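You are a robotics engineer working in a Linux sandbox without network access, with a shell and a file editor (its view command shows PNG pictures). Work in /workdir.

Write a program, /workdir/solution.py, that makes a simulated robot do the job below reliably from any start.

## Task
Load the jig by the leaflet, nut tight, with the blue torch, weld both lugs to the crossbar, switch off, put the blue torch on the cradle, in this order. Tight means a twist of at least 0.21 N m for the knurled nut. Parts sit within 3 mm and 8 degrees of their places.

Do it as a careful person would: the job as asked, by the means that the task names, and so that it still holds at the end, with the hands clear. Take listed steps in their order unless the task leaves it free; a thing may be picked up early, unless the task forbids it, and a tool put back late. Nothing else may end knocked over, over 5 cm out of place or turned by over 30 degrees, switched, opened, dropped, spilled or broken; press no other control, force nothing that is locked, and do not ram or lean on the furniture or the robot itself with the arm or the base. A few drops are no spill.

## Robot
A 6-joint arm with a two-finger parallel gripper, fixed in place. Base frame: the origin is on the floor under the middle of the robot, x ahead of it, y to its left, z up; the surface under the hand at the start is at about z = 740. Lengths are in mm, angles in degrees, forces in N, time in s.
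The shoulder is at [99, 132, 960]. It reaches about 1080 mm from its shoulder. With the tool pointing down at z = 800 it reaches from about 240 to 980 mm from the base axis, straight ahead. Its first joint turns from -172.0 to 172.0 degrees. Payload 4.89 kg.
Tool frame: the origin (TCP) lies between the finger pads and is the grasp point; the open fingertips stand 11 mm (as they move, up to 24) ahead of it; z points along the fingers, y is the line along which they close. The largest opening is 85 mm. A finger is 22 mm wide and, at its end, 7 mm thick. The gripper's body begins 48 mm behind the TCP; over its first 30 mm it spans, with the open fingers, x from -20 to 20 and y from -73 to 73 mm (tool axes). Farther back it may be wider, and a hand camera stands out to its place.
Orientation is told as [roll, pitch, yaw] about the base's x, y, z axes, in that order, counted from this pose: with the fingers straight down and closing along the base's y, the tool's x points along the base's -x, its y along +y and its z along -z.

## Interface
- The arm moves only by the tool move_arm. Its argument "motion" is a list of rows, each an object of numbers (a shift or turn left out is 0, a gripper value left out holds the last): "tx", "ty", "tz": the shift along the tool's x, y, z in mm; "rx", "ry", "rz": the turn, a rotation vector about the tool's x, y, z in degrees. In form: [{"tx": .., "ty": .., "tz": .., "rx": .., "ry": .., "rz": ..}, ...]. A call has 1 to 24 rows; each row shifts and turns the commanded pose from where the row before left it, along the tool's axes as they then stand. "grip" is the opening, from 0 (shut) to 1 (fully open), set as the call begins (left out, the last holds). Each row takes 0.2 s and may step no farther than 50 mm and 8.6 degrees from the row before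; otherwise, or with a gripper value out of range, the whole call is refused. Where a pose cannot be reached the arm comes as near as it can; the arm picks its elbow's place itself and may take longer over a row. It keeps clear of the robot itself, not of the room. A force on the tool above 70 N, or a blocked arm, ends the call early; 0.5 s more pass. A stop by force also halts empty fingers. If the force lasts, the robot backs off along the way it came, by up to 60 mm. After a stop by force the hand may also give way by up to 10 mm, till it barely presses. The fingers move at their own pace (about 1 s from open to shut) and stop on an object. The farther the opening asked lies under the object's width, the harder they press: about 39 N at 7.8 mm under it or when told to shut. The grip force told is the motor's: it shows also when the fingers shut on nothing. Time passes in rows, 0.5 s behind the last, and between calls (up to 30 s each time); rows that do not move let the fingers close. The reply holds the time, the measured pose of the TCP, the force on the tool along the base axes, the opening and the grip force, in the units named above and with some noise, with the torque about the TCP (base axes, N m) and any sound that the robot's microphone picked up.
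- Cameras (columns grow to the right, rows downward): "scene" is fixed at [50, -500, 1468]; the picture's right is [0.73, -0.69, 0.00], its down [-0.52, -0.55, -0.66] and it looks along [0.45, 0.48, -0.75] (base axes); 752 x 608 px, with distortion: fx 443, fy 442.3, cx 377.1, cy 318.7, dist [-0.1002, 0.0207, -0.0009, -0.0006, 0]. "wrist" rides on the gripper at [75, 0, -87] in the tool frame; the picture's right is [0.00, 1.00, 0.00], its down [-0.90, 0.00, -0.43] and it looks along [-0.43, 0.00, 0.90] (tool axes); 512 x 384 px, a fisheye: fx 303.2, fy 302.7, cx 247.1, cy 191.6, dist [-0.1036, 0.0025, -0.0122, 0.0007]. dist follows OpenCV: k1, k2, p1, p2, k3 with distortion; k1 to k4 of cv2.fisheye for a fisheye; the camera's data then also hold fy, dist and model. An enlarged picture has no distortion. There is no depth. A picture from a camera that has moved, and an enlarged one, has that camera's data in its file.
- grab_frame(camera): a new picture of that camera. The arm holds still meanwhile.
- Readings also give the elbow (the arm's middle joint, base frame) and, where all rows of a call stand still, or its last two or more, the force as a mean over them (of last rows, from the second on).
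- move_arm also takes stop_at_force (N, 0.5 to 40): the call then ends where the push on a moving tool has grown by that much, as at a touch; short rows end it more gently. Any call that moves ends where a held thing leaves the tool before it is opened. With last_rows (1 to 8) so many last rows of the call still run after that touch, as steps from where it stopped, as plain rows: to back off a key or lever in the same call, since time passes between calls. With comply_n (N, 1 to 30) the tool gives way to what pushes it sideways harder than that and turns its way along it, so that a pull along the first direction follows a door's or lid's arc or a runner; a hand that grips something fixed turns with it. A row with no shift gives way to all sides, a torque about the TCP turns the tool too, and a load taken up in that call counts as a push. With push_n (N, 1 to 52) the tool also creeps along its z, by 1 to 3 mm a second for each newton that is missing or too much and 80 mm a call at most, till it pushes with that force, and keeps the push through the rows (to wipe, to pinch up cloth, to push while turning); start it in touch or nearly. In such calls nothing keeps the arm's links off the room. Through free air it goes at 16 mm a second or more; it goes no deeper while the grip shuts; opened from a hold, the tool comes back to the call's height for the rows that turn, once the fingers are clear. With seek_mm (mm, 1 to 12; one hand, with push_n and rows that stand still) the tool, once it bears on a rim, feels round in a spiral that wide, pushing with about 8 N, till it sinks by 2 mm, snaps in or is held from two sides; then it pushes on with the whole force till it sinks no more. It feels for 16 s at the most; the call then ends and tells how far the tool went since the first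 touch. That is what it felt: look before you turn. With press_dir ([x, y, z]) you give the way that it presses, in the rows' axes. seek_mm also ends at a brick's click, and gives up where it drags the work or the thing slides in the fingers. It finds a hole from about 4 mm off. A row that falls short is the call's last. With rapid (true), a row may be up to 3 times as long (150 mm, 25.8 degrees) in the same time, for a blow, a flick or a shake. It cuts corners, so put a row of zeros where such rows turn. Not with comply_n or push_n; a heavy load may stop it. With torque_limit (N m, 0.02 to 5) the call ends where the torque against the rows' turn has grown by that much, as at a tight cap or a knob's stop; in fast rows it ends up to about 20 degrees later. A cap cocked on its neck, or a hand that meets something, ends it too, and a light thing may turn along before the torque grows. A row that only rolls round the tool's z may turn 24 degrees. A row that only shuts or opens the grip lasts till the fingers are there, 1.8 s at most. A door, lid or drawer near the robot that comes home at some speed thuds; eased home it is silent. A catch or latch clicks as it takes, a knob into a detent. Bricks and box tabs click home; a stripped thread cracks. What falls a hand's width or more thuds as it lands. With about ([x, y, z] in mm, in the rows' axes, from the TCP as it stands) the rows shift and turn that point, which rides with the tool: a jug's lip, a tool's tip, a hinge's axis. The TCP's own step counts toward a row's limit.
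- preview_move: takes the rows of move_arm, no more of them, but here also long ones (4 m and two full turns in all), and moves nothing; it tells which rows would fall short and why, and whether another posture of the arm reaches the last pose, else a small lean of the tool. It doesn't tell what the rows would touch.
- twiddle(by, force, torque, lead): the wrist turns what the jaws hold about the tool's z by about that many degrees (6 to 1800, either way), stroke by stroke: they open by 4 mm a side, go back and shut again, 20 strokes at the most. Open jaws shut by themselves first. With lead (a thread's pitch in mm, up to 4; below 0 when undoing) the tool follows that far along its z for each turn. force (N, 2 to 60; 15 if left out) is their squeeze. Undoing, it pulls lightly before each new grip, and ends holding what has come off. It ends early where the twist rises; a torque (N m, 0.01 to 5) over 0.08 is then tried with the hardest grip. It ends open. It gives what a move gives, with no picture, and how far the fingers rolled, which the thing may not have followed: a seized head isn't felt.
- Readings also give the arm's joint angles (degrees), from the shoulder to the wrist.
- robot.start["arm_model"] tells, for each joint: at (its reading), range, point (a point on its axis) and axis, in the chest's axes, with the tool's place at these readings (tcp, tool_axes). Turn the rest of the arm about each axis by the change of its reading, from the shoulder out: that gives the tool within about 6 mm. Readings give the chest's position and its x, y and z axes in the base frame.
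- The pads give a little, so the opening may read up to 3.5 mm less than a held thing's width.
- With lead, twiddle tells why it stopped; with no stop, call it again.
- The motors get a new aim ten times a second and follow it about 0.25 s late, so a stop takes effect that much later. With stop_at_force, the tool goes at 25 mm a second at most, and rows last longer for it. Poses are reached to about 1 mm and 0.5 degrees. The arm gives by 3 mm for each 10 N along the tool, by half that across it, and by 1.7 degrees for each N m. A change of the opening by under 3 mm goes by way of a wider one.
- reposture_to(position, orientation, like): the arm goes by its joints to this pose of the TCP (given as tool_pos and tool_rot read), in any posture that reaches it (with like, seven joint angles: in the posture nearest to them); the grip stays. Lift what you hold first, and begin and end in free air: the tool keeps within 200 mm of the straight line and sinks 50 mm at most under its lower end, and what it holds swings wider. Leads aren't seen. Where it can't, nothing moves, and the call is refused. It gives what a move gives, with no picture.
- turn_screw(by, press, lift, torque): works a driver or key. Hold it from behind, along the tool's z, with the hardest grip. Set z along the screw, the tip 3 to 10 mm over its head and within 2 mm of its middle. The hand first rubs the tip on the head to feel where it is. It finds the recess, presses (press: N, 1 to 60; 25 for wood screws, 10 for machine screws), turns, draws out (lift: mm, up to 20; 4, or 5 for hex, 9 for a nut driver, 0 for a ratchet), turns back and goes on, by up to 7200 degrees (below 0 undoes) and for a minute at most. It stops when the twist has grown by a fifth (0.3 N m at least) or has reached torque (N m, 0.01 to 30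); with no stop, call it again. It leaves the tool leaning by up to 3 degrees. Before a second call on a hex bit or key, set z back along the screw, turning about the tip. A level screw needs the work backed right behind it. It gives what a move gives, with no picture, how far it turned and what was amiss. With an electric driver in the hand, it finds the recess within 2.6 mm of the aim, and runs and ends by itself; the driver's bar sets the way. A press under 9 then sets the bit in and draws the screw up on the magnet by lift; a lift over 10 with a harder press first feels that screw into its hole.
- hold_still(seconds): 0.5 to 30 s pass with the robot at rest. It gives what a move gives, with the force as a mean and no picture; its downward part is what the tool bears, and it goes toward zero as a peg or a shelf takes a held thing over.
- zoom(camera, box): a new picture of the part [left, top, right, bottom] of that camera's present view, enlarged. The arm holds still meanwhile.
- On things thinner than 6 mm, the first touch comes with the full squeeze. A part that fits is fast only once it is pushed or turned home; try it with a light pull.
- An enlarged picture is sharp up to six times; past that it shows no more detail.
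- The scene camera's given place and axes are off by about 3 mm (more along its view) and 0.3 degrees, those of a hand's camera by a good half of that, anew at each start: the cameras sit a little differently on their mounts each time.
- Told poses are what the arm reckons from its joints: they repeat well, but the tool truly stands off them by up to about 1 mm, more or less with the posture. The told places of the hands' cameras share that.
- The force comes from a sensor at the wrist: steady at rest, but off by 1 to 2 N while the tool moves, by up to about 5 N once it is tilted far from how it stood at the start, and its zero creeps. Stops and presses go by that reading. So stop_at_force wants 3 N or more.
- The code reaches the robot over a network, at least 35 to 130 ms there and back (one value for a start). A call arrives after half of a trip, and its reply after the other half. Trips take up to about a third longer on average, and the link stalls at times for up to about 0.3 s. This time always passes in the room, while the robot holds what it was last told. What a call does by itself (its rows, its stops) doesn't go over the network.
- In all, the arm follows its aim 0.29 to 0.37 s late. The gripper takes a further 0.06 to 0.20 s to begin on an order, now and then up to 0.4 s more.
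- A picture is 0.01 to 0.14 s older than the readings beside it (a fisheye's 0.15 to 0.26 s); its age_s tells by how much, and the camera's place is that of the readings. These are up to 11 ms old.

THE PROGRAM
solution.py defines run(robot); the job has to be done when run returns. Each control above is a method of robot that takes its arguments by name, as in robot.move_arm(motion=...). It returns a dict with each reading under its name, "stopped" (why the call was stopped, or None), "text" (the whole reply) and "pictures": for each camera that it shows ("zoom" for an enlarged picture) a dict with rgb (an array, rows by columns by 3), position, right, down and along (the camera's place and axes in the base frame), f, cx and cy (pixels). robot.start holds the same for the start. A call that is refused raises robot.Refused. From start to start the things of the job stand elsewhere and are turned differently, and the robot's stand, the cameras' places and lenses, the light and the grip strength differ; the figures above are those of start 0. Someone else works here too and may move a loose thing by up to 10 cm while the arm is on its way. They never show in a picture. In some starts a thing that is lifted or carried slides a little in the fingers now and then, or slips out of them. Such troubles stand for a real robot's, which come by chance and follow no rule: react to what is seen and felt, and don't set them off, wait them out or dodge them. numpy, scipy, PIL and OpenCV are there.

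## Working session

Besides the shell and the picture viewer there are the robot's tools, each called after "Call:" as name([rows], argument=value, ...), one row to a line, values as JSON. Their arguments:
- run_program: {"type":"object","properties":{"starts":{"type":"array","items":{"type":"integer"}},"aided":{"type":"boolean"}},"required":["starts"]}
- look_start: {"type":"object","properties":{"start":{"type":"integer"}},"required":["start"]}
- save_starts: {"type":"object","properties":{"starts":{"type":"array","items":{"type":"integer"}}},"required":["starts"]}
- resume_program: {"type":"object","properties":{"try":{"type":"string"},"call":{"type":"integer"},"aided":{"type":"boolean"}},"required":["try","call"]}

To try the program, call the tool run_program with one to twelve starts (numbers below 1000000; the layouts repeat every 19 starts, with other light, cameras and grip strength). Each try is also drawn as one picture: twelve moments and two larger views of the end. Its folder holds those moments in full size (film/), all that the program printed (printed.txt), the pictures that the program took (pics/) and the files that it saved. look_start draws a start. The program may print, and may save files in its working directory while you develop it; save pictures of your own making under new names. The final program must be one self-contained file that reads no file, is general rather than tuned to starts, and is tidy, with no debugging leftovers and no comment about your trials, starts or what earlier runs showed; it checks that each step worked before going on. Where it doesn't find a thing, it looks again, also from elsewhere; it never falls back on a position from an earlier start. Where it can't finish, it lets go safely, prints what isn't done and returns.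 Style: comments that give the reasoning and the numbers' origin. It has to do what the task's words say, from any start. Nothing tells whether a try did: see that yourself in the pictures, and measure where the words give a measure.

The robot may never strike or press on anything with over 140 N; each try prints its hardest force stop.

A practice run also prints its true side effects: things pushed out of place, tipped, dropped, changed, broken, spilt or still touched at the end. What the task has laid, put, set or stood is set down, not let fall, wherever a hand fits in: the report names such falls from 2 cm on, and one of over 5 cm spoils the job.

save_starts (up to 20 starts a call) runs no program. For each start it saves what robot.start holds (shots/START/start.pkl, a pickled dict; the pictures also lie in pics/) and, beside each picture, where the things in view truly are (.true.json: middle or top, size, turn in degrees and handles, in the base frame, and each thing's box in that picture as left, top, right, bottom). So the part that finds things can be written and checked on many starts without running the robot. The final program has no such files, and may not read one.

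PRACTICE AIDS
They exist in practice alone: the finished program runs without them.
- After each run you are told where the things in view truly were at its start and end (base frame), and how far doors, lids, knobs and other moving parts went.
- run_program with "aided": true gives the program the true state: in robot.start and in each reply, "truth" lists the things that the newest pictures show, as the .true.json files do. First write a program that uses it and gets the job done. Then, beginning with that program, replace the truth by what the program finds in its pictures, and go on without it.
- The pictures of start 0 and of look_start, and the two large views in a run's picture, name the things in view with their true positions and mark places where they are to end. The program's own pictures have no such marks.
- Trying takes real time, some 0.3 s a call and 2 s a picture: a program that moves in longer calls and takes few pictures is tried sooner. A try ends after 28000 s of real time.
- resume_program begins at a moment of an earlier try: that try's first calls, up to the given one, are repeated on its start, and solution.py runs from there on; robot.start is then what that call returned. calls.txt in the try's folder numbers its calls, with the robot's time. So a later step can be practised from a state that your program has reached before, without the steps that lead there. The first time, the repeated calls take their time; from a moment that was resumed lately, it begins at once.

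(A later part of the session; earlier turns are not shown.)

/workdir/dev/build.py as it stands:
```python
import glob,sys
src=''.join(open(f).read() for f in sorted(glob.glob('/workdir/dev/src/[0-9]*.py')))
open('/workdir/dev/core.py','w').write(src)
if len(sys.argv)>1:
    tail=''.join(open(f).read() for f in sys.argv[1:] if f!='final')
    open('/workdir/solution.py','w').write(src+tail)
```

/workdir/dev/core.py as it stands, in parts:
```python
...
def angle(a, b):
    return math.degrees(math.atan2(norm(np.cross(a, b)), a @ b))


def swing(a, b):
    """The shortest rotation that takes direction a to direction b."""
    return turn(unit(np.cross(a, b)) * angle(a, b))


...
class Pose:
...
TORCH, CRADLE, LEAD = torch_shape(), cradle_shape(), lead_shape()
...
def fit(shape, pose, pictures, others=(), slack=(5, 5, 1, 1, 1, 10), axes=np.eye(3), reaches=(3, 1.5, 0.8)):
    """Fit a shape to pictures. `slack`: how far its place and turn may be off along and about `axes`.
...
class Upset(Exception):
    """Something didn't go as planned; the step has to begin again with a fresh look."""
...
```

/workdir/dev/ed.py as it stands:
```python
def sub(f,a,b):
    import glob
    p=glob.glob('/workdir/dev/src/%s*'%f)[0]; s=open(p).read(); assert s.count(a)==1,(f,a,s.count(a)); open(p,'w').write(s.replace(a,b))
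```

```bash
cd /workdir; sed -n 330,642p dev/src/7_job.py
```

```text
        """Lower the held part till it touches the table, and let go."""
        part, grip = self.held
        self.travel((pose @ grip).shifted(Z * 30))
        self.arm.feel((pose @ grip).shifted(-6 * Z), step=2)
        self.check()
        self.loose.append((part, squared(part, pose)))
        self.release(part.width + 8, headroom(part, grip, pose))

    def set_down(self):
        """Set the held part on a free spot of the table just as it hangs, to take it anew from there."""
        (part, grip), room = self.held, Solids(self.others())
        poses = self.free_places(part, (self.arm.pose @ grip.inverse).R, room)[:30]
        if not poses:
            raise Upset(f"the table has no room for the {part.name}")
        self.lay(max(poses, key=lambda pose: min(6, clearance((pose @ grip).shifted(Z * 10), self.hand(), room))))

    def drag(self, thing):
        """Deal with a part that offers no grip: push it over if it is on edge, or else draw it along by its top."""
        (part, pose), room = thing, Solids(self.others(thing))
        self.drags += 1  # each time another way is favoured
        topple = part in (STRAP, LUG) and abs(pose.axis[2]) < 0.5 and plan_topple(part, pose, room)
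        plan = topple or plan_drag(part, pose, room, turn(Z * 100 * self.drags) @ X)
        if not plan:
            raise Lost(f"the fingers can't get at the {part.name}")
        tool, shift = plan
        self.travel(tool.shifted(Z * 15), 0)
        if not topple:
            self.arm.feel(tool.shifted(-6 * Z), 4, 2)
            self.arm.move(self.arm.pose.shifted(shift), 3, push_n=15 if part is BAR else 6)
        elif not self.arm.feel(tool, 4, 2):
            self.arm.feel(tool.shifted(shift), step=2)
        self.loose[self.loose.index(thing)] = part, pose.shifted(shift * (1, 1, 0))
        self.check(self.arm.move(self.arm.pose.shifted(Z * 25), 10))

    def set_aside(self, thing, goal=None):
        thing, pictures = self.examine(thing)
        plan = self.plan_aside(thing, goal)
        if not plan:
            return self.drag(thing)
        self.pick(thing, pictures, plan)
        self.lay(plan.goal)

    def make_room(self, thing, goal):
        """Move what keeps a part from its place: the part itself to a handier spot, or else its neighbour."""
        part, pose = thing
        if not self.plan_aside(thing, goal):
            for other in self.loose:
                near = min(norm(other[1].p - place.p) for place in (pose, goal)) < other[0].radius + 120
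                if other is not thing and near and self.plan(thing, alike(part, goal) + alike(part, pose), other):
                    return self.set_aside(other)
        return self.set_aside(thing, goal)

    def try_step(self, part, place, depth):
        """One go at a step of the leaflet. It tells whether the part is loaded: a go may only make room."""
        if self.held:
            self.set_down()
        goal = self.jig @ place
        goals = alike(part, goal)
        if self.stale:
            self.take_stock(part, goal)
        # Of two alike, the one nearer the jig goes first: it is the likelier to be in the way.
        things = sorted((t for t in self.loose if t[0] is part), key=lambda t: norm(t[1].p - self.jig.p))
        if not things:
            raise Lost(f"no {part.name} is in sight")
        thing = next((t for t in things if self.plan(t, goals)), things[0])
        for other in self.loose:
            if other is not thing and Solids([other]).distance(goal(part.body)).min() < 4:
                return self.set_aside(other)
        thing, pictures = self.examine(thing)
        plan = self.plan(thing, goals)
        if not plan and self.bumps:
            self.bumps = []
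            raise Lost(f"something unseen is in the way to the {part.name}")
        if not plan:
            return self.make_room(thing, goal)
        self.pick(thing, pictures, plan)
        self.put(plan.goal, depth)
        pose, score = self.seat(part, goal)
        if score < 0.45:
            raise Lost(f"the {part.name} isn't seen in its place")
        # The job allows 3 mm and 8 degrees. A nut may rest at any height on the thread.
        if norm(pose.p - goal.p) > (9 if part is NUT else 2.8) or angle(pose.axis, goal.axis) > 5:
            self.loose.append((part, squared(part, pose)))
            raise Upset(f"the {part.name} doesn't sit right")
        self.fixed.append((part, goal))
        return True

    def try_tighten(self):
        """Run the nut down. It is tight when the twist has risen and it is seen to lie on the strap."""
        nut, tight = dict(self.fixed)[NUT], self.jig((0, 38, 64))
        # The fingertips end 3.5 above the strap.
        grips = [Pose(nut.p + Z * (fingertip(NUT.width) - 4.5), tool_down(yaw)) for yaw in range(0, 360, 15)]
        tool = min(grips, key=wrist_cost)
        self.travel(tool.shifted(Z * 20), NUT.width + 16)
        self.check(self.arm.move(tool.shifted(Z * 20)) or self.arm.feel(tool, step=2))
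        for _ in range(6):
            # 0.3 N m leaves a margin over the 0.21 asked for. The stud is an M8: 1.25 mm a turn.
            self.arm.reading = self.robot.twiddle(by=1800, force=15, torque=0.3, lead=1.25)
            if self.arm.reading["stopped"] or tool.p[2] - self.arm.pose.p[2] > nut.p[2] - tight[2] + 2:
                break
        firm = "torque" in (self.arm.reading["stopped"] or "")
        self.release(NUT.width + 16, 25)
        pose, score = self.seat(NUT, Pose(tight), self.fixed[-1])
        self.fixed[-1] = NUT, Pose(np.r_[tight[:2], np.clip(pose.p[2], tight[2], nut.p[2])]) if score > 0.45 else nut
        return firm and score > 0.45 and pose.p[2] - tight[2] < SEATED


class Welder(Loader):
    """Works the torch. Its button clicks on and off; one hand can press it only while the cradle bears the torch."""

    def __init__(self, robot):
        super().__init__(robot)
        self.live = False
        self.home = None  # the torch's pose on the cradle
        self.taken = None  # the grip in which it left the cradle
        self.misfit = Pose()  # from the grip that a picture shows to the true one
        self.regrips = 0
        self.unwelded = {}  # for each seam, a picture from before
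        self.astray = {}  # for each seam, the stretches of a pass in which the torch slid
        self.gaps = collections.Counter()  # for each seam, how many passes in a row left a gap

    def torch_things(self):
        return [thing for thing in self.fixed if thing[0] in (TORCH, LEAD)]

    def note_torch(self, pose):
        self.fixed = [thing for thing in self.fixed if thing not in self.torch_things()]
        if pose:
            self.fixed += [(TORCH, pose), (LEAD, pose)]

    def locate_torch(self):
        guess, others = dict(self.fixed).get(TORCH, self.home), self.others(*self.torch_things())
        pictures = self.close_up(TORCH, guess, others)
        tries = [fit(TORCH, guess @ Pose(X * along), pictures, others, (4, 4, 3, 3, 2, 4)) for along in (0, 8, -8)]
        pose, score = max(tries, key=lambda t: t[1])
        if score < 0.4:
            raise Upset("the torch isn't seen on its cradle")
        self.note_torch(pose)
        self.home = self.home or pose
        return pose

    def press_button(self):
        """Press the button with the shut fingers; it has switched if it clicked."""
        torch = self.locate_torch()
        room, options = Solids(self.others()), []
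        for yaw, pitch in itertools.product(range(0, 360, 30), (0, -10, -20)):
            R = tool_down(heading(torch.R[:, 0]) + yaw, pitch)
            # Leaning fingers press with an edge.
            tool = Pose(torch(BUTTON) - R @ vec(7 if pitch else 0, 0, fingertip(0)), R)
            options.append((wrist_cost(tool, self.last_joint()) + abs(pitch) / 10, tool))
        tool = cheapest(options, lambda tool: crowding(tool.shifted(Z * 10), [0], room, 25))[1]
        if tool is None:
            raise Upset("the button is out of reach")
        self.travel(tool.shifted(Z * 25), 0)
        self.check(self.arm.feel(tool.shifted(Z * 8)))
        self.arm.feel(tool.shifted(-9 * Z), 10, 1)  # the button goes in by 4, and the arm gives by 3
        clicked = "click" in self.arm.reading["text"]
        self.live ^= clicked
        self.check(self.arm.move(tool.shifted(Z * 25), 10))
        if not clicked:
            raise Upset("the button didn't click")

    def take_torch(self):
        """Grip the handle from above, at its balance; leaning back, if the reach allows, shows the camera more."""
        torch = self.locate_torch()
        room = Solids(self.others(*self.torch_things()))
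        options = [((20 - pitch) / 10, Pose((10, 0, 10), tool_down(180, pitch))) for pitch in range(20, -31, -5)]
        # The reach has to last a little higher than the hand goes now, in case the torch slides in the fingers.
        grip = cheapest(options, lambda grip: crowding(torch @ grip, (30, 54), room, 55))[1]
        if grip is None:
            raise Upset("the torch is out of reach")
        tool = torch @ grip
        self.travel(tool.shifted(Z * 40), 54)
        self.check(self.arm.move(tool.shifted(Z * 40)) or self.arm.feel(tool))
        self.arm.grip(0)
        if not 26 < self.arm.opening < 33:
            self.release(54, 40)
            raise Upset("the fingers didn't close on the torch")
        self.note_torch(None)
        off = tool.inverse @ self.arm.pose  # the pads take out what of this is not in their plane
        self.taken = grip @ Pose(off.p * (1, 0, 1), turn(turn_of(off.R) * Y))
        self.held = TORCH, self.taken
        # One picture misjudges the torch's distance by a millimetre or two, but always by the same.
        self.misfit = self.taken @ self.seen_grip(*self.held).inverse
        self.check(self.arm.feel(tool.shifted(Z * 30), FIRM + 3))  # it weighs 3 N

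    def regard_torch(self):
        """See how the torch sits in the fingers now. Tells how far its wire has moved since the last look."""
        before = self.held[1]
        self.held = TORCH, self.misfit @ self.seen_grip(TORCH, self.misfit.inverse @ before)
        return norm(self.held[1].inverse(WIRE_TIP) - before.inverse(WIRE_TIP))

    def rest_torch(self):
        """Lower the torch into its cradle till that bears it, and let go."""
        self.travel((self.home @ self.held[1]).shifted(Z * 30), down=False, rest=2)
        self.regard_torch()
        tool = self.home @ self.held[1]
        self.check(self.arm.feel(tool.shifted(Z * 22)) or self.arm.move(tool.shifted(Z * 22)))
        self.arm.feel(tool.shifted(-5 * Z), 8, 1.5)
        self.check()
        if self.arm.pose.p[2] - tool.p[2] > 4:
            self.arm.feel(tool.shifted(Z * 30), FIRM + 3)
            raise Upset("the torch doesn't sink into its cradle")
        self.note_torch(self.home)
        self.release(54, 40)

    def view_seam(self, seam):
        """A picture down into a seam's corner, past the side of the held torch."""
        self.travel(viewpoint(seam((0, -50, 0)), heading(seam.R[:, 0]) - 90, 20, 290, -17), rest=2)
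        return self.arm.picture(seam.p, 34)

    def run_bead(self, seam, first, last):
        """Lead the wire along the corner. The welder's label asks for 3 to 8 mm/s: a millimetre a row makes 5."""
        level = seam.R @ turn(Z * 90)  # a level torch points its nozzle into the corner at 50 degrees

        def tool(u, back=0):
            return Pose(seam((u, -0.9, 0.4)) - level @ (WIRE_TIP + back * NOZZLE), level) @ self.held[1]

        self.travel(tool(first + 2.5, 40), rest=2)  # twice as far off as the arc can strike
        self.regard_torch()
        # A torch that has slid far is less safely held, and its wire less surely known, than one fresh from the cradle.
        if norm(self.held[1].inverse.p - self.taken.inverse.p) > 3 and self.regrips < 2:
            self.regrips += 1
            self.rest_torch()
            raise Upset("the torch slid in the fingers")
        self.check(self.arm.move(tool(first + 2.5, 10), 10, rest=1))
        run = [tool(u) for u in np.arange(first, last - 0.1, -1.02)]
        self.check(self.arm.follow([tool(first + 1.5, 3)] + run + [tool(last - 1, 8), tool(last - 1, 40)]))

    def try_weld(self, middle):
        """Weld a lug's 44 mm seam, or the stretch of it that shows no bead yet."""
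        seam = self.jig @ Pose((middle, -20, 28))
        if not self.held:
            if not self.live:
                self.press_button()
            self.take_torch()
        picture = self.view_seam(seam)
        before = self.unwelded.setdefault(middle, picture)
        bare = self.astray.get(middle) or bare_eighths(before, picture, seam)
        if bare:
            self.run_bead(seam, 5 * bare[-1] - 12.5, 5 * bare[0] - 22.5)
            # A bead some way up the crossbar looks sound from above, so the wire has to have kept within half a bead.
            self.astray[middle] = bare if self.regard_torch() > 2.5 else []
            bare = self.astray[middle] or bare_eighths(before, self.view_seam(seam), seam)
        if len(bare) == 8 and not self.astray[middle]:
            self.live = False
            self.rest_torch()
            raise Upset("the torch struck no arc")
        self.gaps[middle] = self.gaps[middle] + 1 if bare else 0
        return self.gaps[middle] in (0, 3)  # yet more passes might burn through the tube

    def try_switch_off(self):
        if self.held and self.held[0] is TORCH:
            self.rest_torch()
        if self.live:
            self.press_button()
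        return True

    def try_put_away(self):
        """Take the torch, now off, and put it squarely on its cradle for good."""
        if not self.held:
            self.take_torch()
        self.rest_torch()
        return norm(self.locate_torch().p - self.home.p) < 8

    def try_empty_hand(self):
        if self.held and self.held[0] is not TORCH:
            self.set_down()
        return self.try_switch_off()

    def withdraw(self):
        if self.held:
            # Nothing better has worked: lower the thing till it bears on something, and let go.
            self.arm.feel(self.arm.pose.shifted(Z * (TABLE - 5 - lowest(self.arm.pose, self.hand()))))
            self.release(self.arm.opening + 10, 50)
        if self.jig:
            self.travel(Pose(self.jig((0, -100, 260)), tool_down(heading(self.jig.p))), 85)
        return True

    def persist(self, action, *arguments):
        """Try an action till it tells that it worked."""
        for _ in range(12):
            try:
                if action(*arguments):
                    return
            except (Upset, self.robot.Refused) as upset:
                print("Once more:", upset)
                self.stale |= isinstance(upset, Lost)
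        raise GiveUp("it went wrong too often")


def run(robot):
    job = Welder(robot)
    agenda = ([("find the jig", job.find_jig)]
              + [(f"load a {step.part.name}", job.try_step, *step) for step in STEPS]
              + [("tighten the nut", job.try_tighten),
                 ("weld the first lug", job.try_weld, 45), ("weld the second lug", job.try_weld, -45),
                 ("switch off", job.try_switch_off), ("put the torch on the cradle", job.try_put_away)])
    # However the job goes, the torch is left off and the hand empty and out of the way.
    closing = [("set down the load and leave the torch off", job.try_empty_hand), ("take the hand away", job.withdraw)]
    undone = []
    for item in agenda + closing:
        name, action, *arguments = item
        if undone and item not in closing:
            undone.append(name)
            continue
        try:
            job.persist(action, *arguments)
        except Exception as reason:  # whatever the reason, the closing steps still have to run
            print(f"Can't {name}: {reason}.")
            undone.append(name)
    if any(job.gaps.values()):
        undone.append("close a gap in a bead")
    print(f"Not done: {', '.join(undone)}." if undone else "The job is done.")
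```

```bash
cd /workdir; cat dev/src/3_vision.py; grep -n "def ripple" -A40 dev/src/4_search.py; grep -n "def find_fixtures" -A32 dev/src/4_search.py; grep -n "def squared" -A16 dev/src/*.py
```

```text
# ---------------------------------------------------------------- seeing

# The hand camera on its mount, in the tool's frame (columns: right, down, along).
CAMERA = Pose((75, 0, -87.4), turn(Y * -25.55) @ turn(Z * 90))
CLEAR_EDGE = 0.04  # relative step of brightness per pixel that stands well above the grain


def pixels(lens, q):
    """Where points given in a camera's frame fall in its picture."""
    x = q[:, :2] / np.maximum(q[:, 2:], 1.0)
    r = np.linalg.norm(x, axis=1, keepdims=True) + 1e-9
    if lens.get("model") == "fisheye":
        a = np.arctan(r)
        x = x / r * a * np.polyval(np.r_[lens["dist"][::-1], 1], a * a)
    elif "dist" in lens:
        x = x * np.polyval(np.r_[lens["dist"][1::-1], 1], np.minimum(r * r, 3))
    return x * (lens["f"], lens.get("fy", lens["f"])) + (lens["cx"], lens["cy"])


def sample(image, uv):
    uv = uv.astype(np.float32)
    return cv2.remap(image, uv[..., 0], uv[..., 1], cv2.INTER_LINEAR)


def structure(rgb, blur):
    """Structure tensor of the colours, relative to the brightness round about: alike in bright and dim light."""
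    image = cv2.GaussianBlur(rgb.astype(np.float32), (0, 0), blur)
    level = cv2.GaussianBlur(image, (0, 0), 4) + 20
    gx, gy = (cv2.Sobel(image, cv2.CV_32F, i, 1 - i, scale=0.125) / level for i in (1, 0))
    return np.dstack([(gx * gx).mean(2), (gx * gy).mean(2), (gy * gy).mean(2)])


def edge_strength(tensor, nx, ny):
    """How much more the picture changes along the normal (nx, ny) than across it."""
    xx, xy, yy = tensor[..., 0], tensor[..., 1], tensor[..., 2]
    along = np.maximum(xx * nx * nx + 2 * xy * nx * ny + yy * ny * ny, 0)
    return np.maximum(np.sqrt(along) - 1.5 * np.sqrt(np.maximum(xx + yy - along, 0)), 0)


def white_balance(rgb):
    """Gains that take a camera's colour cast out, from a wide picture: most of the table and the room is grey."""
    colours = rgb[(rgb.min(2) > 15) & (rgb.max(2) < 240)].astype(float)
    cast = np.median(colours / colours.mean(1, keepdims=True), 0)
    return cast.max() / cast  # none is under 1, so a glare stays white


class Picture:
    def __init__(self, data, tool_position=None, opening=85.0, mount=CAMERA, gains=None):
        """With tool_position it is the hand camera's; then its place follows from the tool's and the mount."""
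        gains = white_balance(data["rgb"]) if gains is None else gains
        self.rgb = np.minimum(data["rgb"] * gains + 0.5, 255).astype(np.uint8)
        self.lens, self.opening = data, opening
        axes = Rotation.from_matrix(np.c_[data["right"], data["down"], data["along"]]).as_matrix()
        self.camera = Pose(data["position"], axes)
        self.tensor = structure(data["rgb"], 1.0)
        self.dim = np.percentile(self.rgb.max(2), 30) / 255  # about the brightness of the dark table
        self.tool = None
        if tool_position is not None:
            self.tool = Pose(tool_position, axes @ CAMERA.R.T)
            self.camera = self.tool @ mount

    def project(self, points):
        return pixels(self.lens, self.camera.inverse(np.atleast_2d(points)))

    def pixel(self, point):
        """The size of a pixel there, in mm."""
        return norm(point - self.camera.p) / self.lens["f"]

    def shows(self, points, margin=4):
        uv = self.project(points)
        return ((uv > margin) & (uv < vec(*self.rgb.shape[1::-1]) - margin)).all(1)

    def plan(self, corner, size, step):
        """The xy plane of the pose `corner` as seen from above, and which of it is in view."""
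        # The mapping is smooth, so every eighth point is enough.
        x, y = np.meshgrid(*(step * (np.arange(0, n, 8) + 3.5) for n in size))
        uv = self.project(corner(np.c_[x.ravel(), y.ravel(), np.zeros(x.size)])).reshape(*x.shape, 2)
        uv = cv2.resize(uv.astype(np.float32), None, fx=8, fy=8)[:size[1], :size[0]]
        return sample(self.rgb, uv), ((uv > 4) & (uv < np.float32(self.rgb.shape[1::-1]) - 4)).all(2)


class Sighting:
    """The edges of a shape that one picture should show, about where the shape is thought to be."""

    def __init__(self, picture, shape, pose, others):
        self.picture = picture
        eye = picture.camera.p
        points, tangents = shape.edges(pose.inverse(eye))
        keep = picture.shows(pose(points))
        if keep.any():
            keep[keep] = ~Solids([(shape, pose)]).hide(pose(points[keep]), eye)
        self.own = max(1, keep.sum())
        if keep.any():
            hand = [(make(picture.opening), picture.tool) for make in (finger_shape, palm_shape)]
            keep[keep] = ~Solids(list(others) + hand).hide(pose(points[keep]), eye)
        self.points, self.tangents = points[keep], tangents[keep]

    def profiles(self, pose, reach):
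        """Edge strength within `reach` mm across each edge; also the offsets in mm, and the planes' normals."""
        picture, points, tangents = self.picture, pose(self.points), self.tangents @ pose.R.T
        rays = points - picture.camera.p
        normals = unit(np.cross(tangents, rays))
        uv = picture.project(points)
        along = unit(picture.project(points + 0.1 * tangents) - uv)
        across = np.c_[-along[:, 1], along[:, 0]]
        per_mm = ((picture.project(points + 0.1 * normals) - uv) * across).sum(1) * 10
        width = max(reach * np.median(np.abs(per_mm)), 1.0)
        steps = np.linspace(-width, width, 2 * math.ceil(2 * width) + 1)
        tensor = sample(picture.tensor, uv[:, None] + across[:, None] * steps[:, None])
        return edge_strength(tensor, across[:, :1], across[:, 1:]), steps / per_mm[:, None], normals

    def match(self, pose, reach, nearest=False):
        """For each edge point: how far along its normal the likeliest edge lies, and how much that counts."""
        strength, offsets, normals = self.profiles(pose, 1.3 * reach)
        before, at, after = strength[:, :-2], strength[:, 1:-1], strength[:, 2:]
        t = np.linspace(-1, 1, strength.shape[1])[1:-1]
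        worth = np.sqrt(np.minimum(at, CLEAR_EDGE) if nearest else at) * (1 - 0.7 * t * t)
        worth *= (at >= before) & (at > after)
        i, k = np.arange(len(worth)), worth.argmax(1)
        a, b, c = before[i, k], at[i, k], after[i, k]
        between = np.clip(0.5 * (a - c) / np.minimum(a - 2 * b + c, -1e-6), -0.5, 0.5)
        offset = offsets[i, k + 1] + between * (offsets[:, 1] - offsets[:, 0])
        return offset, np.minimum(b / CLEAR_EDGE, 1) ** 2 * (worth[i, k] > 0), normals

    def score(self, pose):
        """The share of the edges that the picture bears out, 0 to 1."""
        tolerance = max(0.5, 0.8 * self.picture.pixel(pose.p))
        offset, weight, _ = self.match(pose, 2 * tolerance, nearest=True)
        return float((np.sqrt(weight) * np.clip(2 - np.abs(offset) / tolerance, 0, 1)).mean())


def sightings(shape, pose, pictures, others):
    seen = [Sighting(picture, shape, pose, others) for picture in pictures]
    return [s for s in seen if len(s.points) >= max(12, 0.3 * s.own)]


def equations(seen, pose, reach):
    """Weighted linear equations for a small shift and turn (radians, about its origin) of a shape."""
    for s in seen:
        offset, weight, normals = s.match(pose, reach)
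        points = pose(s.points)
        pixel = s.picture.pixel(pose.p)
        # The errors within a picture go together, so a whole picture counts like one fine measurement.
        weight = np.sqrt(weight / (1 + (offset / max(reach / 2, pixel)) ** 2) / len(offset)) / (0.03 + 0.15 * pixel)
        yield s, points, normals * weight[:, None], offset * weight


def fit(shape, pose, pictures, others=(), slack=(5, 5, 1, 1, 1, 10), axes=np.eye(3), reaches=(3, 1.5, 0.8)):
    """Fit a shape to pictures. `slack`: how far its place and turn may be off along and about `axes`.

    Returns the pose and the share of its edges that the pictures bear out.
    """
    prior = np.kron(np.eye(2), axes.T) / np.r_[slack[:3], np.radians(slack[3:])][:, None]
    start = pose
    for reach in reaches:
        seen = sightings(shape, pose, pictures, others)
        if not seen:
            return pose, 0.0
        for _ in range(3):
            A = [prior]
            b = [prior @ np.r_[start.p - pose.p, np.radians(turn_of(start.R @ pose.R.T))]]
            for _, points, normals, offset in equations(seen, pose, reach):
                A.append(np.c_[normals, np.cross(points - pose.p, normals)])
                b.append(offset)
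            step = np.linalg.lstsq(np.vstack(A), np.concatenate(b), rcond=None)[0]
            pose = Pose(pose.p + step[:3], turn(np.degrees(step[3:])) @ pose.R)
    return pose, float(np.average([s.score(pose) for s in seen], weights=[len(s.points) for s in seen]))


def calibrate(shape, pose, pictures, mount):
    """Fit a level shape and the hand camera's mount together, from pictures taken all round it."""
    # The mount is told to within about 2 mm and 0.2 degrees.
    prior = np.diag(np.r_[0, 0, 0, 1e4, 1e4, 0, [1 / 3] * 3, [1 / math.radians(0.4)] * 3])
    for reach in (6, 4, 2, 1.2, 0.8):
        seen = sightings(shape, pose, pictures, ())
        for _ in range(3):
            A = [prior]
            b = [prior @ np.r_[[0] * 6, CAMERA.p - mount.p, np.radians(turn_of(CAMERA.R @ mount.R.T))]]
            for s, points, normals, offset in equations(seen, pose, reach):
                R, eye = s.picture.tool.R, s.picture.camera.p
                A.append(np.c_[normals, np.cross(points - pose.p, normals),
                               -normals @ R, -np.cross(points - eye, normals) @ R])
                b.append(offset)
            step = np.linalg.lstsq(np.vstack(A), np.concatenate(b), rcond=None)[0]
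            pose = Pose(pose.p + step[:3], turn(np.degrees(step[3:6])) @ pose.R)
            mount = Pose(mount.p + step[6:9], turn(np.degrees(step[9:])) @ mount.R)
            for picture in pictures:
                picture.camera = picture.tool @ mount
    return pose, mount, min((s.score(pose) for s in seen), default=0.0)
321:def ripple(picture, seam):
322-    """For each 5 mm of a seam, how much the brightness goes up and down along its corner."""
323-    points = seam(grid(np.arange(-19.875, 20, 0.25), np.arange(-2.5, 2.1, 0.25), [0]))
324-    strip = np.log(sample(picture.rgb, picture.project(points).reshape(160, -1, 2)).mean(2) + 15)
325-    fine, broad = (cv2.GaussianBlur(strip, (0, 0), sigmaX=1, sigmaY=blur) for blur in (1, 6))
326-    return np.abs(fine - broad).reshape(8, -1).mean(1)
327-
328-
329-def bare_eighths(before, after, seam):
330-    """The stretches of a seam that show no bead. A bead's glints add about 0.08; a shadow or a gap adds none."""
331-    return np.flatnonzero(ripple(after, seam) - ripple(before, seam) < 0.025).tolist()
187:def find_fixtures(overview, jig):
188-    """The boards, the leaflet and the torch on its cradle, as (shape, pose); None if the torch isn't seen."""
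189-    found = [(JIG, jig)]
190-    facing = heading(jig.R[:, 0]) - 90 + np.arange(-45, 45, 1.5)  # the leaflet faces the jig
191-    for shape, z, yaws in ((PIN_BOARD, TABLE + 12, None), (LUG_BOARD, TABLE + 12, None),
192-                           (LEAFLET, TABLE, facing), (TORCH, TABLE + 95, None)):
193-        ranked = guesses([overview], shape, np.eye(3), z, all_round(shape) if yaws is None else yaws)
194-        tries = [confirm(shape, guess, overview.pictures, found) for _, guess in itertools.islice(ranked, 4)]
195-        score, pose = max(tries, key=lambda t: t[0], default=(0, None))
196-        if score > 0.15:
197-            found.append((shape, pose))
198-        elif shape is TORCH:
199-            return None
200-    return found + [(LEAD, pose), (CRADLE, pose)]
201-
202-
203-def novelties(before, now, known):
204-    """Points where edges have turned up between two overviews, the most marked first.
205-
206-    Those at the `known` things come last: new edges are to be expected at tall things, and where parts came or went.
207-    """
208-    z, fresh = TABLE + 16, np.zeros(now.size[::-1], np.float32)
209-    for k in range(BINS):
210-        fresh += np.maximum(now.layer(z, k) - cv2.dilate(before.layer(z, k), np.ones((3, 3))).astype(int) - 25, 0)
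211-    seen = np.minimum(before.layer(z, -1), now.layer(z, -1)) > 30  # the rims of the pictures don't count
212-    worth = cv2.erode(seen.astype(np.float32), np.ones((7, 7)))
213-    for shape, pose in known:
214-        for x, y, height in now.frame.inverse(pose(shape.body)) / CELL:
215-            # What stands above the plane is seen up to 22 degrees off the upright.
216-            cv2.circle(worth, (round(x), round(y)), round(3 + 0.4 * abs(height - z / CELL)), 0.1, -1)
217-    for _, cell in peaks(cv2.GaussianBlur(fresh * worth, (0, 0), 6), 3, 20):
218-        yield now.frame(np.r_[CELL * cell, z])
219-
dev/src/4_search.py:221:def squared(part, pose):
dev/src/4_search.py-222-    """The same pose, made exactly upright if it nearly is, and with a round part's x axis level."""
dev/src/4_search.py-223-    R = min((pose.R @ like for like in part.likes), key=lambda R: -round(R[2, 2], 3))
dev/src/4_search.py-224-    tilt = angle(R[:, 2], Z)
dev/src/4_search.py-225-    if part.round:
dev/src/4_search.py-226-        return Pose(pose.p, turn(Z * (heading(R[:, 2]) + 90)) @ turn(X * tilt) if tilt > 3 else np.eye(3))
dev/src/4_search.py-227-    return Pose(pose.p, R if tilt > 3 else swing(R[:, 2], Z) @ R)
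dev/src/4_search.py-228-
dev/src/4_search.py-229-
dev/src/4_search.py-230-def by_its_holes(bar, pictures, others):
dev/src/4_search.py-231-    """A crossbar's pose, rolled as needed: its outline is the same on all four sides, but only two have holes."""
dev/src/4_search.py-232-    top = max((bar @ Pose(R=turn(X * roll)) for roll in range(0, 360, 90)), key=lambda side: side.axis[2])
dev/src/4_search.py-233-    score = fit(BAR_HOLES, top, pictures, others, (3, 2, 2, 0.1, 1, 1), top.R)[1]
dev/src/4_search.py-234-    return top if score > 0.5 else top @ Pose(R=turn(X * 90))
dev/src/4_search.py-235-
dev/src/4_search.py-236-
dev/src/4_search.py-237-def pinpoint(part, guess, pictures, others):
```

```bash
cd /workdir; cat /tmp/v1.py; echo ------; cat /tmp/beads.py; echo ------; cat /tmp/strips.py; ls; ls runs 2>/dev/null | tail -5
```

```text
import sys,glob
from PIL import Image,ImageDraw
run=sys.argv[1]
fs=sorted(glob.glob('/workdir/runs/%s_*'%run))
def zooms(f): return sorted(glob.glob(f+'/pics/*_zoom.png'),key=lambda g:int(g.split('/')[-1].split('_')[0]))
W=Image.new('RGB',(1600,160*len(fs)))
for i,f in enumerate(fs):
    for k,g in enumerate(zooms(f)[-13:-3]):
        im=Image.open(g).convert('RGB').resize((160,160)); ImageDraw.Draw(im).text((2,2),f[-3:],fill='yellow'); W.paste(im,(160*k,160*i))
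W.save('/tmp/a.png')
W=Image.new('RGB',(1600,250*((len(fs)+1)//2)))
for i,f in enumerate(fs):
    film=sorted(glob.glob(f+'/film/*.png'))
    for k,g in enumerate((film[0],film[-1])):
        im=Image.open(g).convert('RGB').resize((400,250)); ImageDraw.Draw(im).text((2,2),f[-3:],fill='yellow'); W.paste(im,(800*(i%2)+400*k,250*(i//2)))
W.save('/tmp/b.png')
------
import sys,glob,json,pickle,os; sys.path.insert(0,'/workdir/dev')
from core import *
from PIL import Image
from multiprocessing import Pool
def load(g,mount=CAMERA,op=85):
    d=json.load(open(g[:-3]+'json')); d['rgb']=np.array(Image.open(g).convert('RGB'))
    axes=Rotation.from_matrix(np.c_[d['right'],d['down'],d['along']]).as_matrix()
    return Picture(d,np.array(d['position'])-axes@CAMERA.R.T@CAMERA.p,op,mount)
def work(run):
    fs=sorted(glob.glob(run+'/pics/*_zoom.png'),key=lambda g:int(g.split('/')[-1].split('_')[0]))
    if len(fs)<60: return None
    pics=[load(g) for g in fs[:4]]
    rough=next(filter(None,map(spot_jig,pics)),None)
    if rough is None: return None
    jig,mount,sc=calibrate(JIG,rough,pics,CAMERA)
    if sc<0.8: return None
    out=[]
    for g in fs[-45:]:
        d=json.load(open(g[:-3]+'json'))
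        axes=Rotation.from_matrix(np.c_[d['right'],d['down'],d['along']]).as_matrix()
        t=jig.inverse(np.array(d['position'])-axes@CAMERA.R.T@CAMERA.p)
        for m in (45,-45):
            if norm(t-vec(m-83,-152,195))<6: out.append((m,g))
    return run,(jig.p,jig.R),(mount.p,mount.R),out
if __name__=='__main__':
    runs=sorted(glob.glob('/workdir/runs/03[3678]_*'))
    with Pool(os.cpu_count()) as p: R=[r for r in p.map(work,runs) if r]
    pickle.dump(R,open('/tmp/beads.pkl','wb')); print(len(runs),len(R),os.cpu_count())
    for run,j,m,out in R:
        jig,mount=Pose(*j),Pose(*m); first={}; line=[]
        for mid,g in out:
            p=load(g,mount,30)
            if mid in first: line.append(str((100*bead_cover(first[mid],p,jig@Pose((mid,-20,28)))).astype(int)))
            first.setdefault(mid,p)
        print(run[-8:],*line)
------
import sys,pickle; sys.path.insert(0,'/workdir/dev'); sys.path.insert(0,'/tmp')
from core import *
from beads import load
from PIL import Image,ImageDraw
R=pickle.load(open('/tmp/beads.pkl','rb')); S=[]
for run,j,m,out in R:
    jig,mount=Pose(*j),Pose(*m); first={}
    for mid,g in out:
        p=load(g,mount,30); seam=jig@Pose((mid,-20,28))
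        if mid in first: S.append((run.split('start')[1]+'/%d'%mid,first[mid],p,seam))
        first.setdefault(mid,p)
def strip(p,seam):
    pts=seam(grid(np.arange(-26,26,1/6),np.arange(7,-8,-1/6),[0]))
    return sample(p.rgb,p.project(pts).reshape(312,-1,2)).transpose(1,0,2)
D=[(n,strip(a,s),strip(b,s)) for n,a,b,s in S]
pickle.dump(D,open('/tmp/strips.pkl','wb'))
W=Image.new('RGB',(5*318,94*((len(D)+4)//5)))
for k,(n,a,b) in enumerate(D):
    im=Image.fromarray(np.ascontiguousarray(b)); d=ImageDraw.Draw(im); d.text((30,0),n,fill='yellow')
    d.line((0,42,14,42),fill='red'); d.line((298,42,312,42),fill='red'); W.paste(im,(318*(k%5),94*(k//5)))
W.save('/tmp/c.png'); print(len(D))
dev
pics
runs
shots
solution.py
start0
038_start164
039_start124
039_start154
039_start159
039_start160
```

```bash
cd /workdir; cat dev/tail.py | head -70; for r in runs/039_*; do echo $r; grep -i -n "torch" $r/printed.txt | head -8; done; grep -n "TORCH\b" dev/src/2_shapes.py | head; grep -n "likes" dev/src/1_geometry.py dev/src/2_shapes.py | head
```

```text
# ================= DEBUG TAIL
import pickle, time, traceback, sys
LOG=[]; _T=[0.0]; TRUTH={}
def fmt(v): return np.array2string(np.asarray(v,float),precision=1,suppress_small=True,floatmode='fixed').replace('  ',' ').replace('[ ','[')
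class Spy:
    def __init__(s,r): s.r=r; s.start=r.start; s.Refused=r.Refused; s.n=0; s.job=None; s.z=0
    def __getattr__(s,name):
        f=getattr(s.r,name)
        def g(**kw):
            s.n+=1; s.z+=name=='zoom'; r=f(**kw); _T[0]=r.get('t',_T[0])
            for t in r.get('truth') or []:
                if 'centre' in t: TRUTH.setdefault(t['name'],[]).insert(0,t)
            if 'tool_pos' in r:
                opts={k:(round(v,2) if isinstance(v,float) else v) for k,v in kw.items() if k!='motion'}
                extra=[l[:110] for l in r['text'].split('\n') if l.startswith(('heard','fingers rolled','the tool went'))]
                j=s.job and s.job.jig
                LOG.append('  #%d t%.0f %s %d %s J%s rot%s F%s T%s op%.1f g%.0f %s %s'%(s.n,r['t'],name[:4],len(kw.get('motion',[])),opts or '',fmt(j.inverse(r['tool_pos']) if j else r['tool_pos']),fmt(r['tool_rot']),fmt(r['contact_force']),r['wrist_torque'],r['opening'],r['grasp_force'],(r['stopped'] or '')[:150],extra or ''))
            else: LOG.append('  #%d %s z%d'%(s.n,name,s.z))
            return r
        return g
def say(*a):
    line='[%d t%.0f] '%(SPY.n,_T[0])+' '.join(map(str,a)); LOG.append(line); return line
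def print(*a): sys.stdout.write(say(*a)[:170]+'\n')
PICS=[]
def keep(tag,pictures,**kw):
    PICS.append(dict(tag=tag,n=SPY.n,pics=[dict(lens={k:v for k,v in p.lens.items() if k!='rgb'},tool=(p.tool.p,p.tool.R),cam=(p.camera.p,p.camera.R),op=p.opening,n=p.n) for p in pictures],**kw))
def P(p): return (p.p,p.R)
def W(L): return [(a.name,b.p,b.R) for a,b in L]
def wrapf(owner,name,after):
    d=globals() if owner is None else None
    f=d[name] if d else getattr(owner,name)
    def g(*a,**k):
        r=f(*a,**k); after(r,*a); return r
    if d: d[name]=g
    else: setattr(owner,name,g)
def JJ(p): return fmt(SPY.job.jig.inverse(p))
wrapf(Arm,'picture',lambda r,*a: setattr(r,'n',SPY.z))
wrapf(None,'calibrate',lambda r,*a: say('cal',fmt(r[0].p),'%.1f'%heading(r[0].R[:,0]),fmt(r[1].p-CAMERA.p),'%.2f'%r[2]))
_ov=[None]
wrapf(Overview,'__init__',lambda r,o,p,c,h,*a: np.size(h)>1 and _ov.__setitem__(0,p))
wrapf(Workshop,'find_parts',lambda r,j,*a: keep('survey',_ov[0],shape='jig',pose=P(j.jig),others=W(j.fixed),loose=W(j.loose)) or say('survey',len(j.fixed),*['%s%s%s'%(a.name[:3],fmt(j.jig.inverse(b.p).round()).replace('.0',''),'/%d'%angle(b.axis,Z) if b.axis[2]<.99 else '') for a,b in j.loose]))
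wrapf(None,'pinpoint',lambda r,part,g,pics,o: (say('exam',part.name,JJ(r[0].p),'tilt %.0f'%angle(r[0].axis,Z),'%.2f'%r[1]),keep('exam',pics,shape=part.name,pose=P(r[0]),guess=P(g),others=W(o))))
def _inf(r,sh,e,pic,o):
    say('hand',sh.name,fmt(pic.tool.R.T@(r[0].p-e.p)),fmt(pic.tool.R.T@turn_of(r[0].R@e.R.T)),'%.2f'%r[1]); keep('hand',[pic],shape=sh.name,pose=P(r[0]),guess=P(e),others=W(o))
wrapf(None,'in_fingers',_inf)
_last=[None]
wrapf(Workshop,'close_up',lambda r,*a:_last.__setitem__(0,r))
wrapf(Workshop,'seat',lambda r,j,part,goal,*w:(say('seat',part.name,fmt(j.jig.R.T@(r[0].p-goal.p)),fmt(turn_of(r[0].R@goal.R.T)),'%.2f'%r[1]),keep('seat',_last[0],shape=part.name,pose=P(r[0]),guess=P(goal),others=W(j.others(*w)))))
wrapf(Welder,'locate_torch',lambda r,j:(say('torch',JJ(r.p),fmt(turn_of(j.jig.R.T@r.R@turn(Z*-90)))),keep('torch',_last[0],shape='torch',pose=P(r),guess=P(r),others=[])))
wrapf(None,'bare_eighths',lambda r,a,b,seam: a is b or (say('bead',(1000*(ripple(b,seam)-ripple(a,seam))).astype(int)),keep('bead',[a,b],shape='lug',pose=P(seam),others=[])))
def _tip(j,g): return fmt(j.taken.R@(g.inverse(WIRE_TIP)-j.taken.inverse(WIRE_TIP)))+fmt(j.taken.R@(g.inverse.p-j.taken.inverse.p))
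wrapf(Welder,'regard_torch',lambda r,j: say('wire moved %.1f'%r,_tip(j,j.held[1])))
wrapf(Welder,'take_torch',lambda r,j: say('misfit',_tip(j,j.misfit.inverse@j.taken)))
wrapf(Loader,'ease_home',lambda r,j,t: say('ease left %.1f'%(j.arm.pose.p[2]-t.p[2])))
_nov=novelties
def novelties(*a):
    L=list(itertools.islice(_nov(*a),6)); say('novel',*[fmt(SPY.job.jig.inverse(p)[:2].round()).replace('.0','') for p in L]); return iter(L)
wrapf(None,'plan_drag',lambda r,part,*a: say('drag',part.name,r and (JJ(r[0].p),fmt(SPY.job.jig.R.T@r[1]))))
_pick=Loader.pick
def pick(j,thing,pictures,plan):
    say('plan',thing[0].name,'c%.1f lean %d>%d op%d'%(plan.cost,angle((plan.start@plan.grip).axis,-Z),angle((plan.goal@plan.grip).axis,-Z),plan.opening),fmt(plan.grip.p),'to',JJ(plan.goal.p)); return _pick(j,thing,pictures,plan)
Loader.pick=pick
STATES={}
def state(j): return dict(jig=P(j.jig),mount=P(j.arm.mount),fixed=W(j.fixed),loose=W(j.loose),vacated=W(j.vacated),live=j.live,home=j.home and P(j.home),lens={k:v for k,v in j.arm.lens.items() if k!='rgb'},held=j.held and (j.held[0].name,*P(j.held[1])))
_persist=Welder.persist
def persist(j,action,*a,**k):
    if j.jig: STATES[SPY.n]=state(j)
    say('==',action.__name__,a[0].name if a and hasattr(a[0],'name') else ''); return _persist(j,action,*a,**k)
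runs/039_start124
runs/039_start154
runs/039_start159
runs/039_start160
220:TORCH, CRADLE, LEAD = torch_shape(), cradle_shape(), lead_shape()
dev/src/2_shapes.py:133:    width: between the pads, which close along y. likes: the turns that leave it looking the same.
dev/src/2_shapes.py:137:    def __init__(self, name, count, width, tilts=(), likes=(), spacing=2.0, is_round=False):
dev/src/2_shapes.py:142:        self.likes = [np.eye(3)] + [turn(r) for r in likes]
dev/src/2_shapes.py:161:    bush = Part("bush", 2, 19, tilts=[90], likes=[X * 180], is_round=True).post(0, 0, -24, 24, 9.5, True)
dev/src/2_shapes.py:169:    spacer = Part("spacer", 2, 28, tilts=[90, 55, 30], likes=[X * 180], is_round=True)
dev/src/2_shapes.py:188:    lug = Part("lug", 2, 44, likes=[X * 180], spacing=3).post(0, 0, -4, 4, 22).block((-11.5, 0, 0), (11.5, 22, 4))
dev/src/2_shapes.py:196:    strap = Part("strap", 1, 24, tilts=[90], likes=[X * 180, Y * 180, Z * 180], spacing=3)
dev/src/2_shapes.py:206:    bar = Part("crossbar", 1, 40, tilts=[90], likes=[X * 180, Y * 180, Z * 180], spacing=10)
```

```bash
cd /workdir; ls runs/039_start154; grep -l "\] torch " runs/03[0-9]_*/*.txt | head -50 | while read f; do echo -n "$f: "; grep "\] torch " $f | sed 's/.*torch//' | tr '\n' ';'; echo; done
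```

```text
calls.txt
dbg.pkl
film
film.png
log.txt
pics
printed.txt
solution.py
runs/031_start60/log.txt:  [210.3 -331.0  78.9] [-0.3 -0.6 0.1]; [210.6 -331.0  78.7] [0.1 -0.1 0.0]; [210.6 -331.4  78.5] [-0.1 0.2 0.2]; [210.7 -329.1  78.9] [0.1 0.2 0.3]; [211.0 -328.9  79.1] [-0.1 0.2 0.3]; [209.5 -330.0  79.1] [-0.0 0.2 0.1];
runs/031_start66/log.txt:  [209.7 -330.2  78.8] [-0.1 0.1 -0.1]; [209.8 -330.5  78.9] [-0.0 0.0 -0.1]; [210.7 -329.2  78.5] [0.1 0.2 0.0]; [210.8 -329.4  78.0] [0.2 0.2 0.0]; [210.6 -329.6  78.0] [0.1 0.2 0.1];
runs/031_start75/log.txt:  [209.7 -331.1  80.1] [-0.1 -0.3 -0.0]; [209.8 -330.6  79.3] [-0.1 -0.3 -0.1]; [210.3 -330.7  79.3] [-0.0 0.1 0.2]; [210.2 -330.5  79.6] [0.0 0.2 0.2]; [209.6 -329.9  79.2] [0.0 0.1 0.3];
runs/032_start56/log.txt:  [208.3 -331.2  81.6] [-1.2 -1.0 -0.3]; [207.8 -330.8  83.2] [-2.0 -1.1 -0.5]; [209.5 -331.0  78.7] [-0.2 0.3 -0.7]; [209.4 -331.2  78.8] [-0.4 0.3 -0.2]; [209.1 -331.2  79.3] [-0.0 0.3 -0.1]; [209.4 -329.3  78.9] [-0.3 0.3 -0.0];
runs/032_start64/log.txt:  [211.3 -330.7  77.9] [0.0 0.2 -0.1]; [210.8 -330.5  78.5] [0.4 0.3 -0.0]; [211.2 -330.0  78.8] [0.0 0.3 -0.3]; [211.1 -330.3  78.9] [-0.1 0.4 -0.3]; [210.8 -330.2  79.2] [-0.3 0.3 -0.4]; [210.9 -330.8  78.9] [-0.1 0.5 -0.0];
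runs/032_start66/log.txt:  [209.8 -330.3  78.7] [0.0 -0.1 -0.1]; [209.8 -330.4  78.5] [0.0 0.2 -0.1]; [210.6 -329.7  78.5] [0.1 -0.0 -0.2]; [210.8 -329.4  78.3] [0.1 -0.0 -0.1]; [210.5 -329.5  77.7] [0.1 0.1 -0.1];
runs/032_start67/log.txt:  [209.8 -330.8  79.7] [-0.3 -0.3 -0.1]; [210.1 -331.4  79.2] [0.1 0.3 -0.1]; [209.3 -329.3  78.3] [0.0 0.3 -0.2]; [209.1 -329.3  78.7] [0.1 0.2 -0.1]; [209.6 -329.7  78.5] [0.0 0.3 0.4];
runs/032_start70/log.txt:  [210.0 -330.8  78.3] [-0.0 -0.4 0.0]; [209.9 -330.9  78.6] [-0.2 -0.5 0.0]; [209.8 -330.7  79.0] [-0.1 -0.6 -0.2]; [210.0 -331.0  79.2] [-0.1 -0.7 -0.2]; [210.1 -330.6  78.9] [-0.1 -0.7 0.4];
runs/032_start73/log.txt:  [209.9 -330.7  79.6] [-0.1 -0.3 -0.1]; [210.1 -331.2  79.3] [0.2 0.2 -0.1]; [209.9 -330.4  78.7] [0.0 0.0 0.1]; [209.9 -330.5  78.9] [0.1 0.2 0.1]; [210.8 -329.8  78.5] [0.0 0.1 0.2];
runs/039_start124/log.txt:  [210.5 -330.4  79.5] [-0.2 -0.3 0.0]; [210.5 -330.4  79.2] [-0.0 -0.2 -0.1]; [209.4 -329.2  79.3] [-0.1 0.1 0.2]; [209.1 -329.1  79.6] [-0.1 0.4 0.2]; [209.5 -330.6  79.2] [-0.1 0.1 -0.2];
runs/039_start154/log.txt:  [208.9 -331.6  79.5] [-0.7 -0.7 -0.5]; [209.0 -331.5  79.1] [-0.6 -0.5 -0.5]; [210.6 -331.5  77.6] [-0.2 0.2 -0.2]; [211.1 -331.7  76.6] [-0.2 0.5 -0.1]; [210.2 -332.2  77.6] [-0.4 0.0 0.1];
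runs/039_start159/log.txt:  [209.2 -331.6  80.0] [-0.1 -0.1 -0.0]; [209.1 -332.1  80.9] [-0.0 0.0 -0.1]; [209.2 -330.4  79.4] [-0.1 0.1 -0.2]; [209.3 -330.5  78.8] [-0.2 0.1 -0.2]; [209.8 -331.7  78.6] [-0.2 0.1 0.2];
runs/039_start160/log.txt:  [209.6 -331.7  78.4] [-0.3 -0.4 -0.1]; [209.5 -331.7  78.1] [-0.1 -0.5 0.0]; [209.6 -330.5  78.5] [0.0 0.2 0.4]; [209.7 -330.8  77.7] [-0.1 0.4 0.3]; [210.8 -331.9  76.5] [0.3 0.4 -0.1];
```

```bash
cd /workdir; python3 - <<'E'
import sys; sys.path.insert(0,'/workdir/dev')
from ed import sub
sub('7','''            raise Upset("the torch isn't seen on its cradle")
''','''            raise Upset("the torch isn't seen on its cradle")
        # The cradle holds it level. Pictures may be half a degree out, which is over a millimetre at the wire.
        if angle(pose.axis, Z) < 3:
            level = Pose(pose.p, swing(pose.axis, Z) @ pose.R)
            pose = fit(TORCH, level, pictures, others, (2, 2, 2, 0.01, 0.01, 2), reaches=(1.5, 0.8))[0]
''')
E
python3 dev/build.py; cat dev/dbg.py | head -40
```

```text
import sys; sys.path.insert(0,'/workdir/dev')
from viz import *
import core,pickle,glob
SH={s.name:s for s in vars(core).values() if isinstance(s,Shape)}
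def folder(run): return sorted(glob.glob('/workdir/runs/*'+run))[-1]
def zooms(run): return sorted(glob.glob(folder(run)+'/pics/*_zoom.png'),key=lambda f:int(f.split('/')[-1].split('_')[0]))
def things(L): return [(SH[n],Pose(p,R)) for n,p,R in L]
def dbg(run):
    f=folder(run); D=pickle.load(open(f+'/dbg.pkl','rb'))
    if '/010_' in f:
        ns=[int(l.split()[0][1:]) for l in open(f+'/log.txt') if l.strip().endswith('zoom')]
        for e in D['pics']:
            for p in e['pics']: p['n']=ns.index(p['n'])+1
    G=white_balance(np.array(Image.open(f+'/pics/000_wrist.png').convert('RGB')))
    for e in D['pics']:
        def load(e=e):
            out=[]
            for p in e['pics']:
                fn=zooms(run)[p['n']-1]
                q=Picture(dict(p['lens'],rgb=np.array(Image.open(fn).convert('RGB'))),p['tool'][0],p['op'],gains=G); q.tool=Pose(*p['tool']); q.camera=Pose(*p['cam']); out.append(q)
            return out
        e['load']=load
    return D
def show(run,ns,size=400,cols=4,marks=True):
    D=dbg(run); ims=[]
    for e in D['pics']:
        if e['n'] in ns:
            ims+=[overlay(p,[(SH[e['shape']],Pose(*e['pose']))] if marks else [],things(e['others']),size=size,text='%s %d'%(e['tag'],e['n'])) for p in e['load']()]
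    return ims
def raw(run,ns,size=400): return [Image.open(zooms(run)[n-1]).convert('RGB').resize((size,size)) for n in ns]
if __name__=='__main__':
    montage(show(sys.argv[1],list(map(int,sys.argv[2:]))),4)
```

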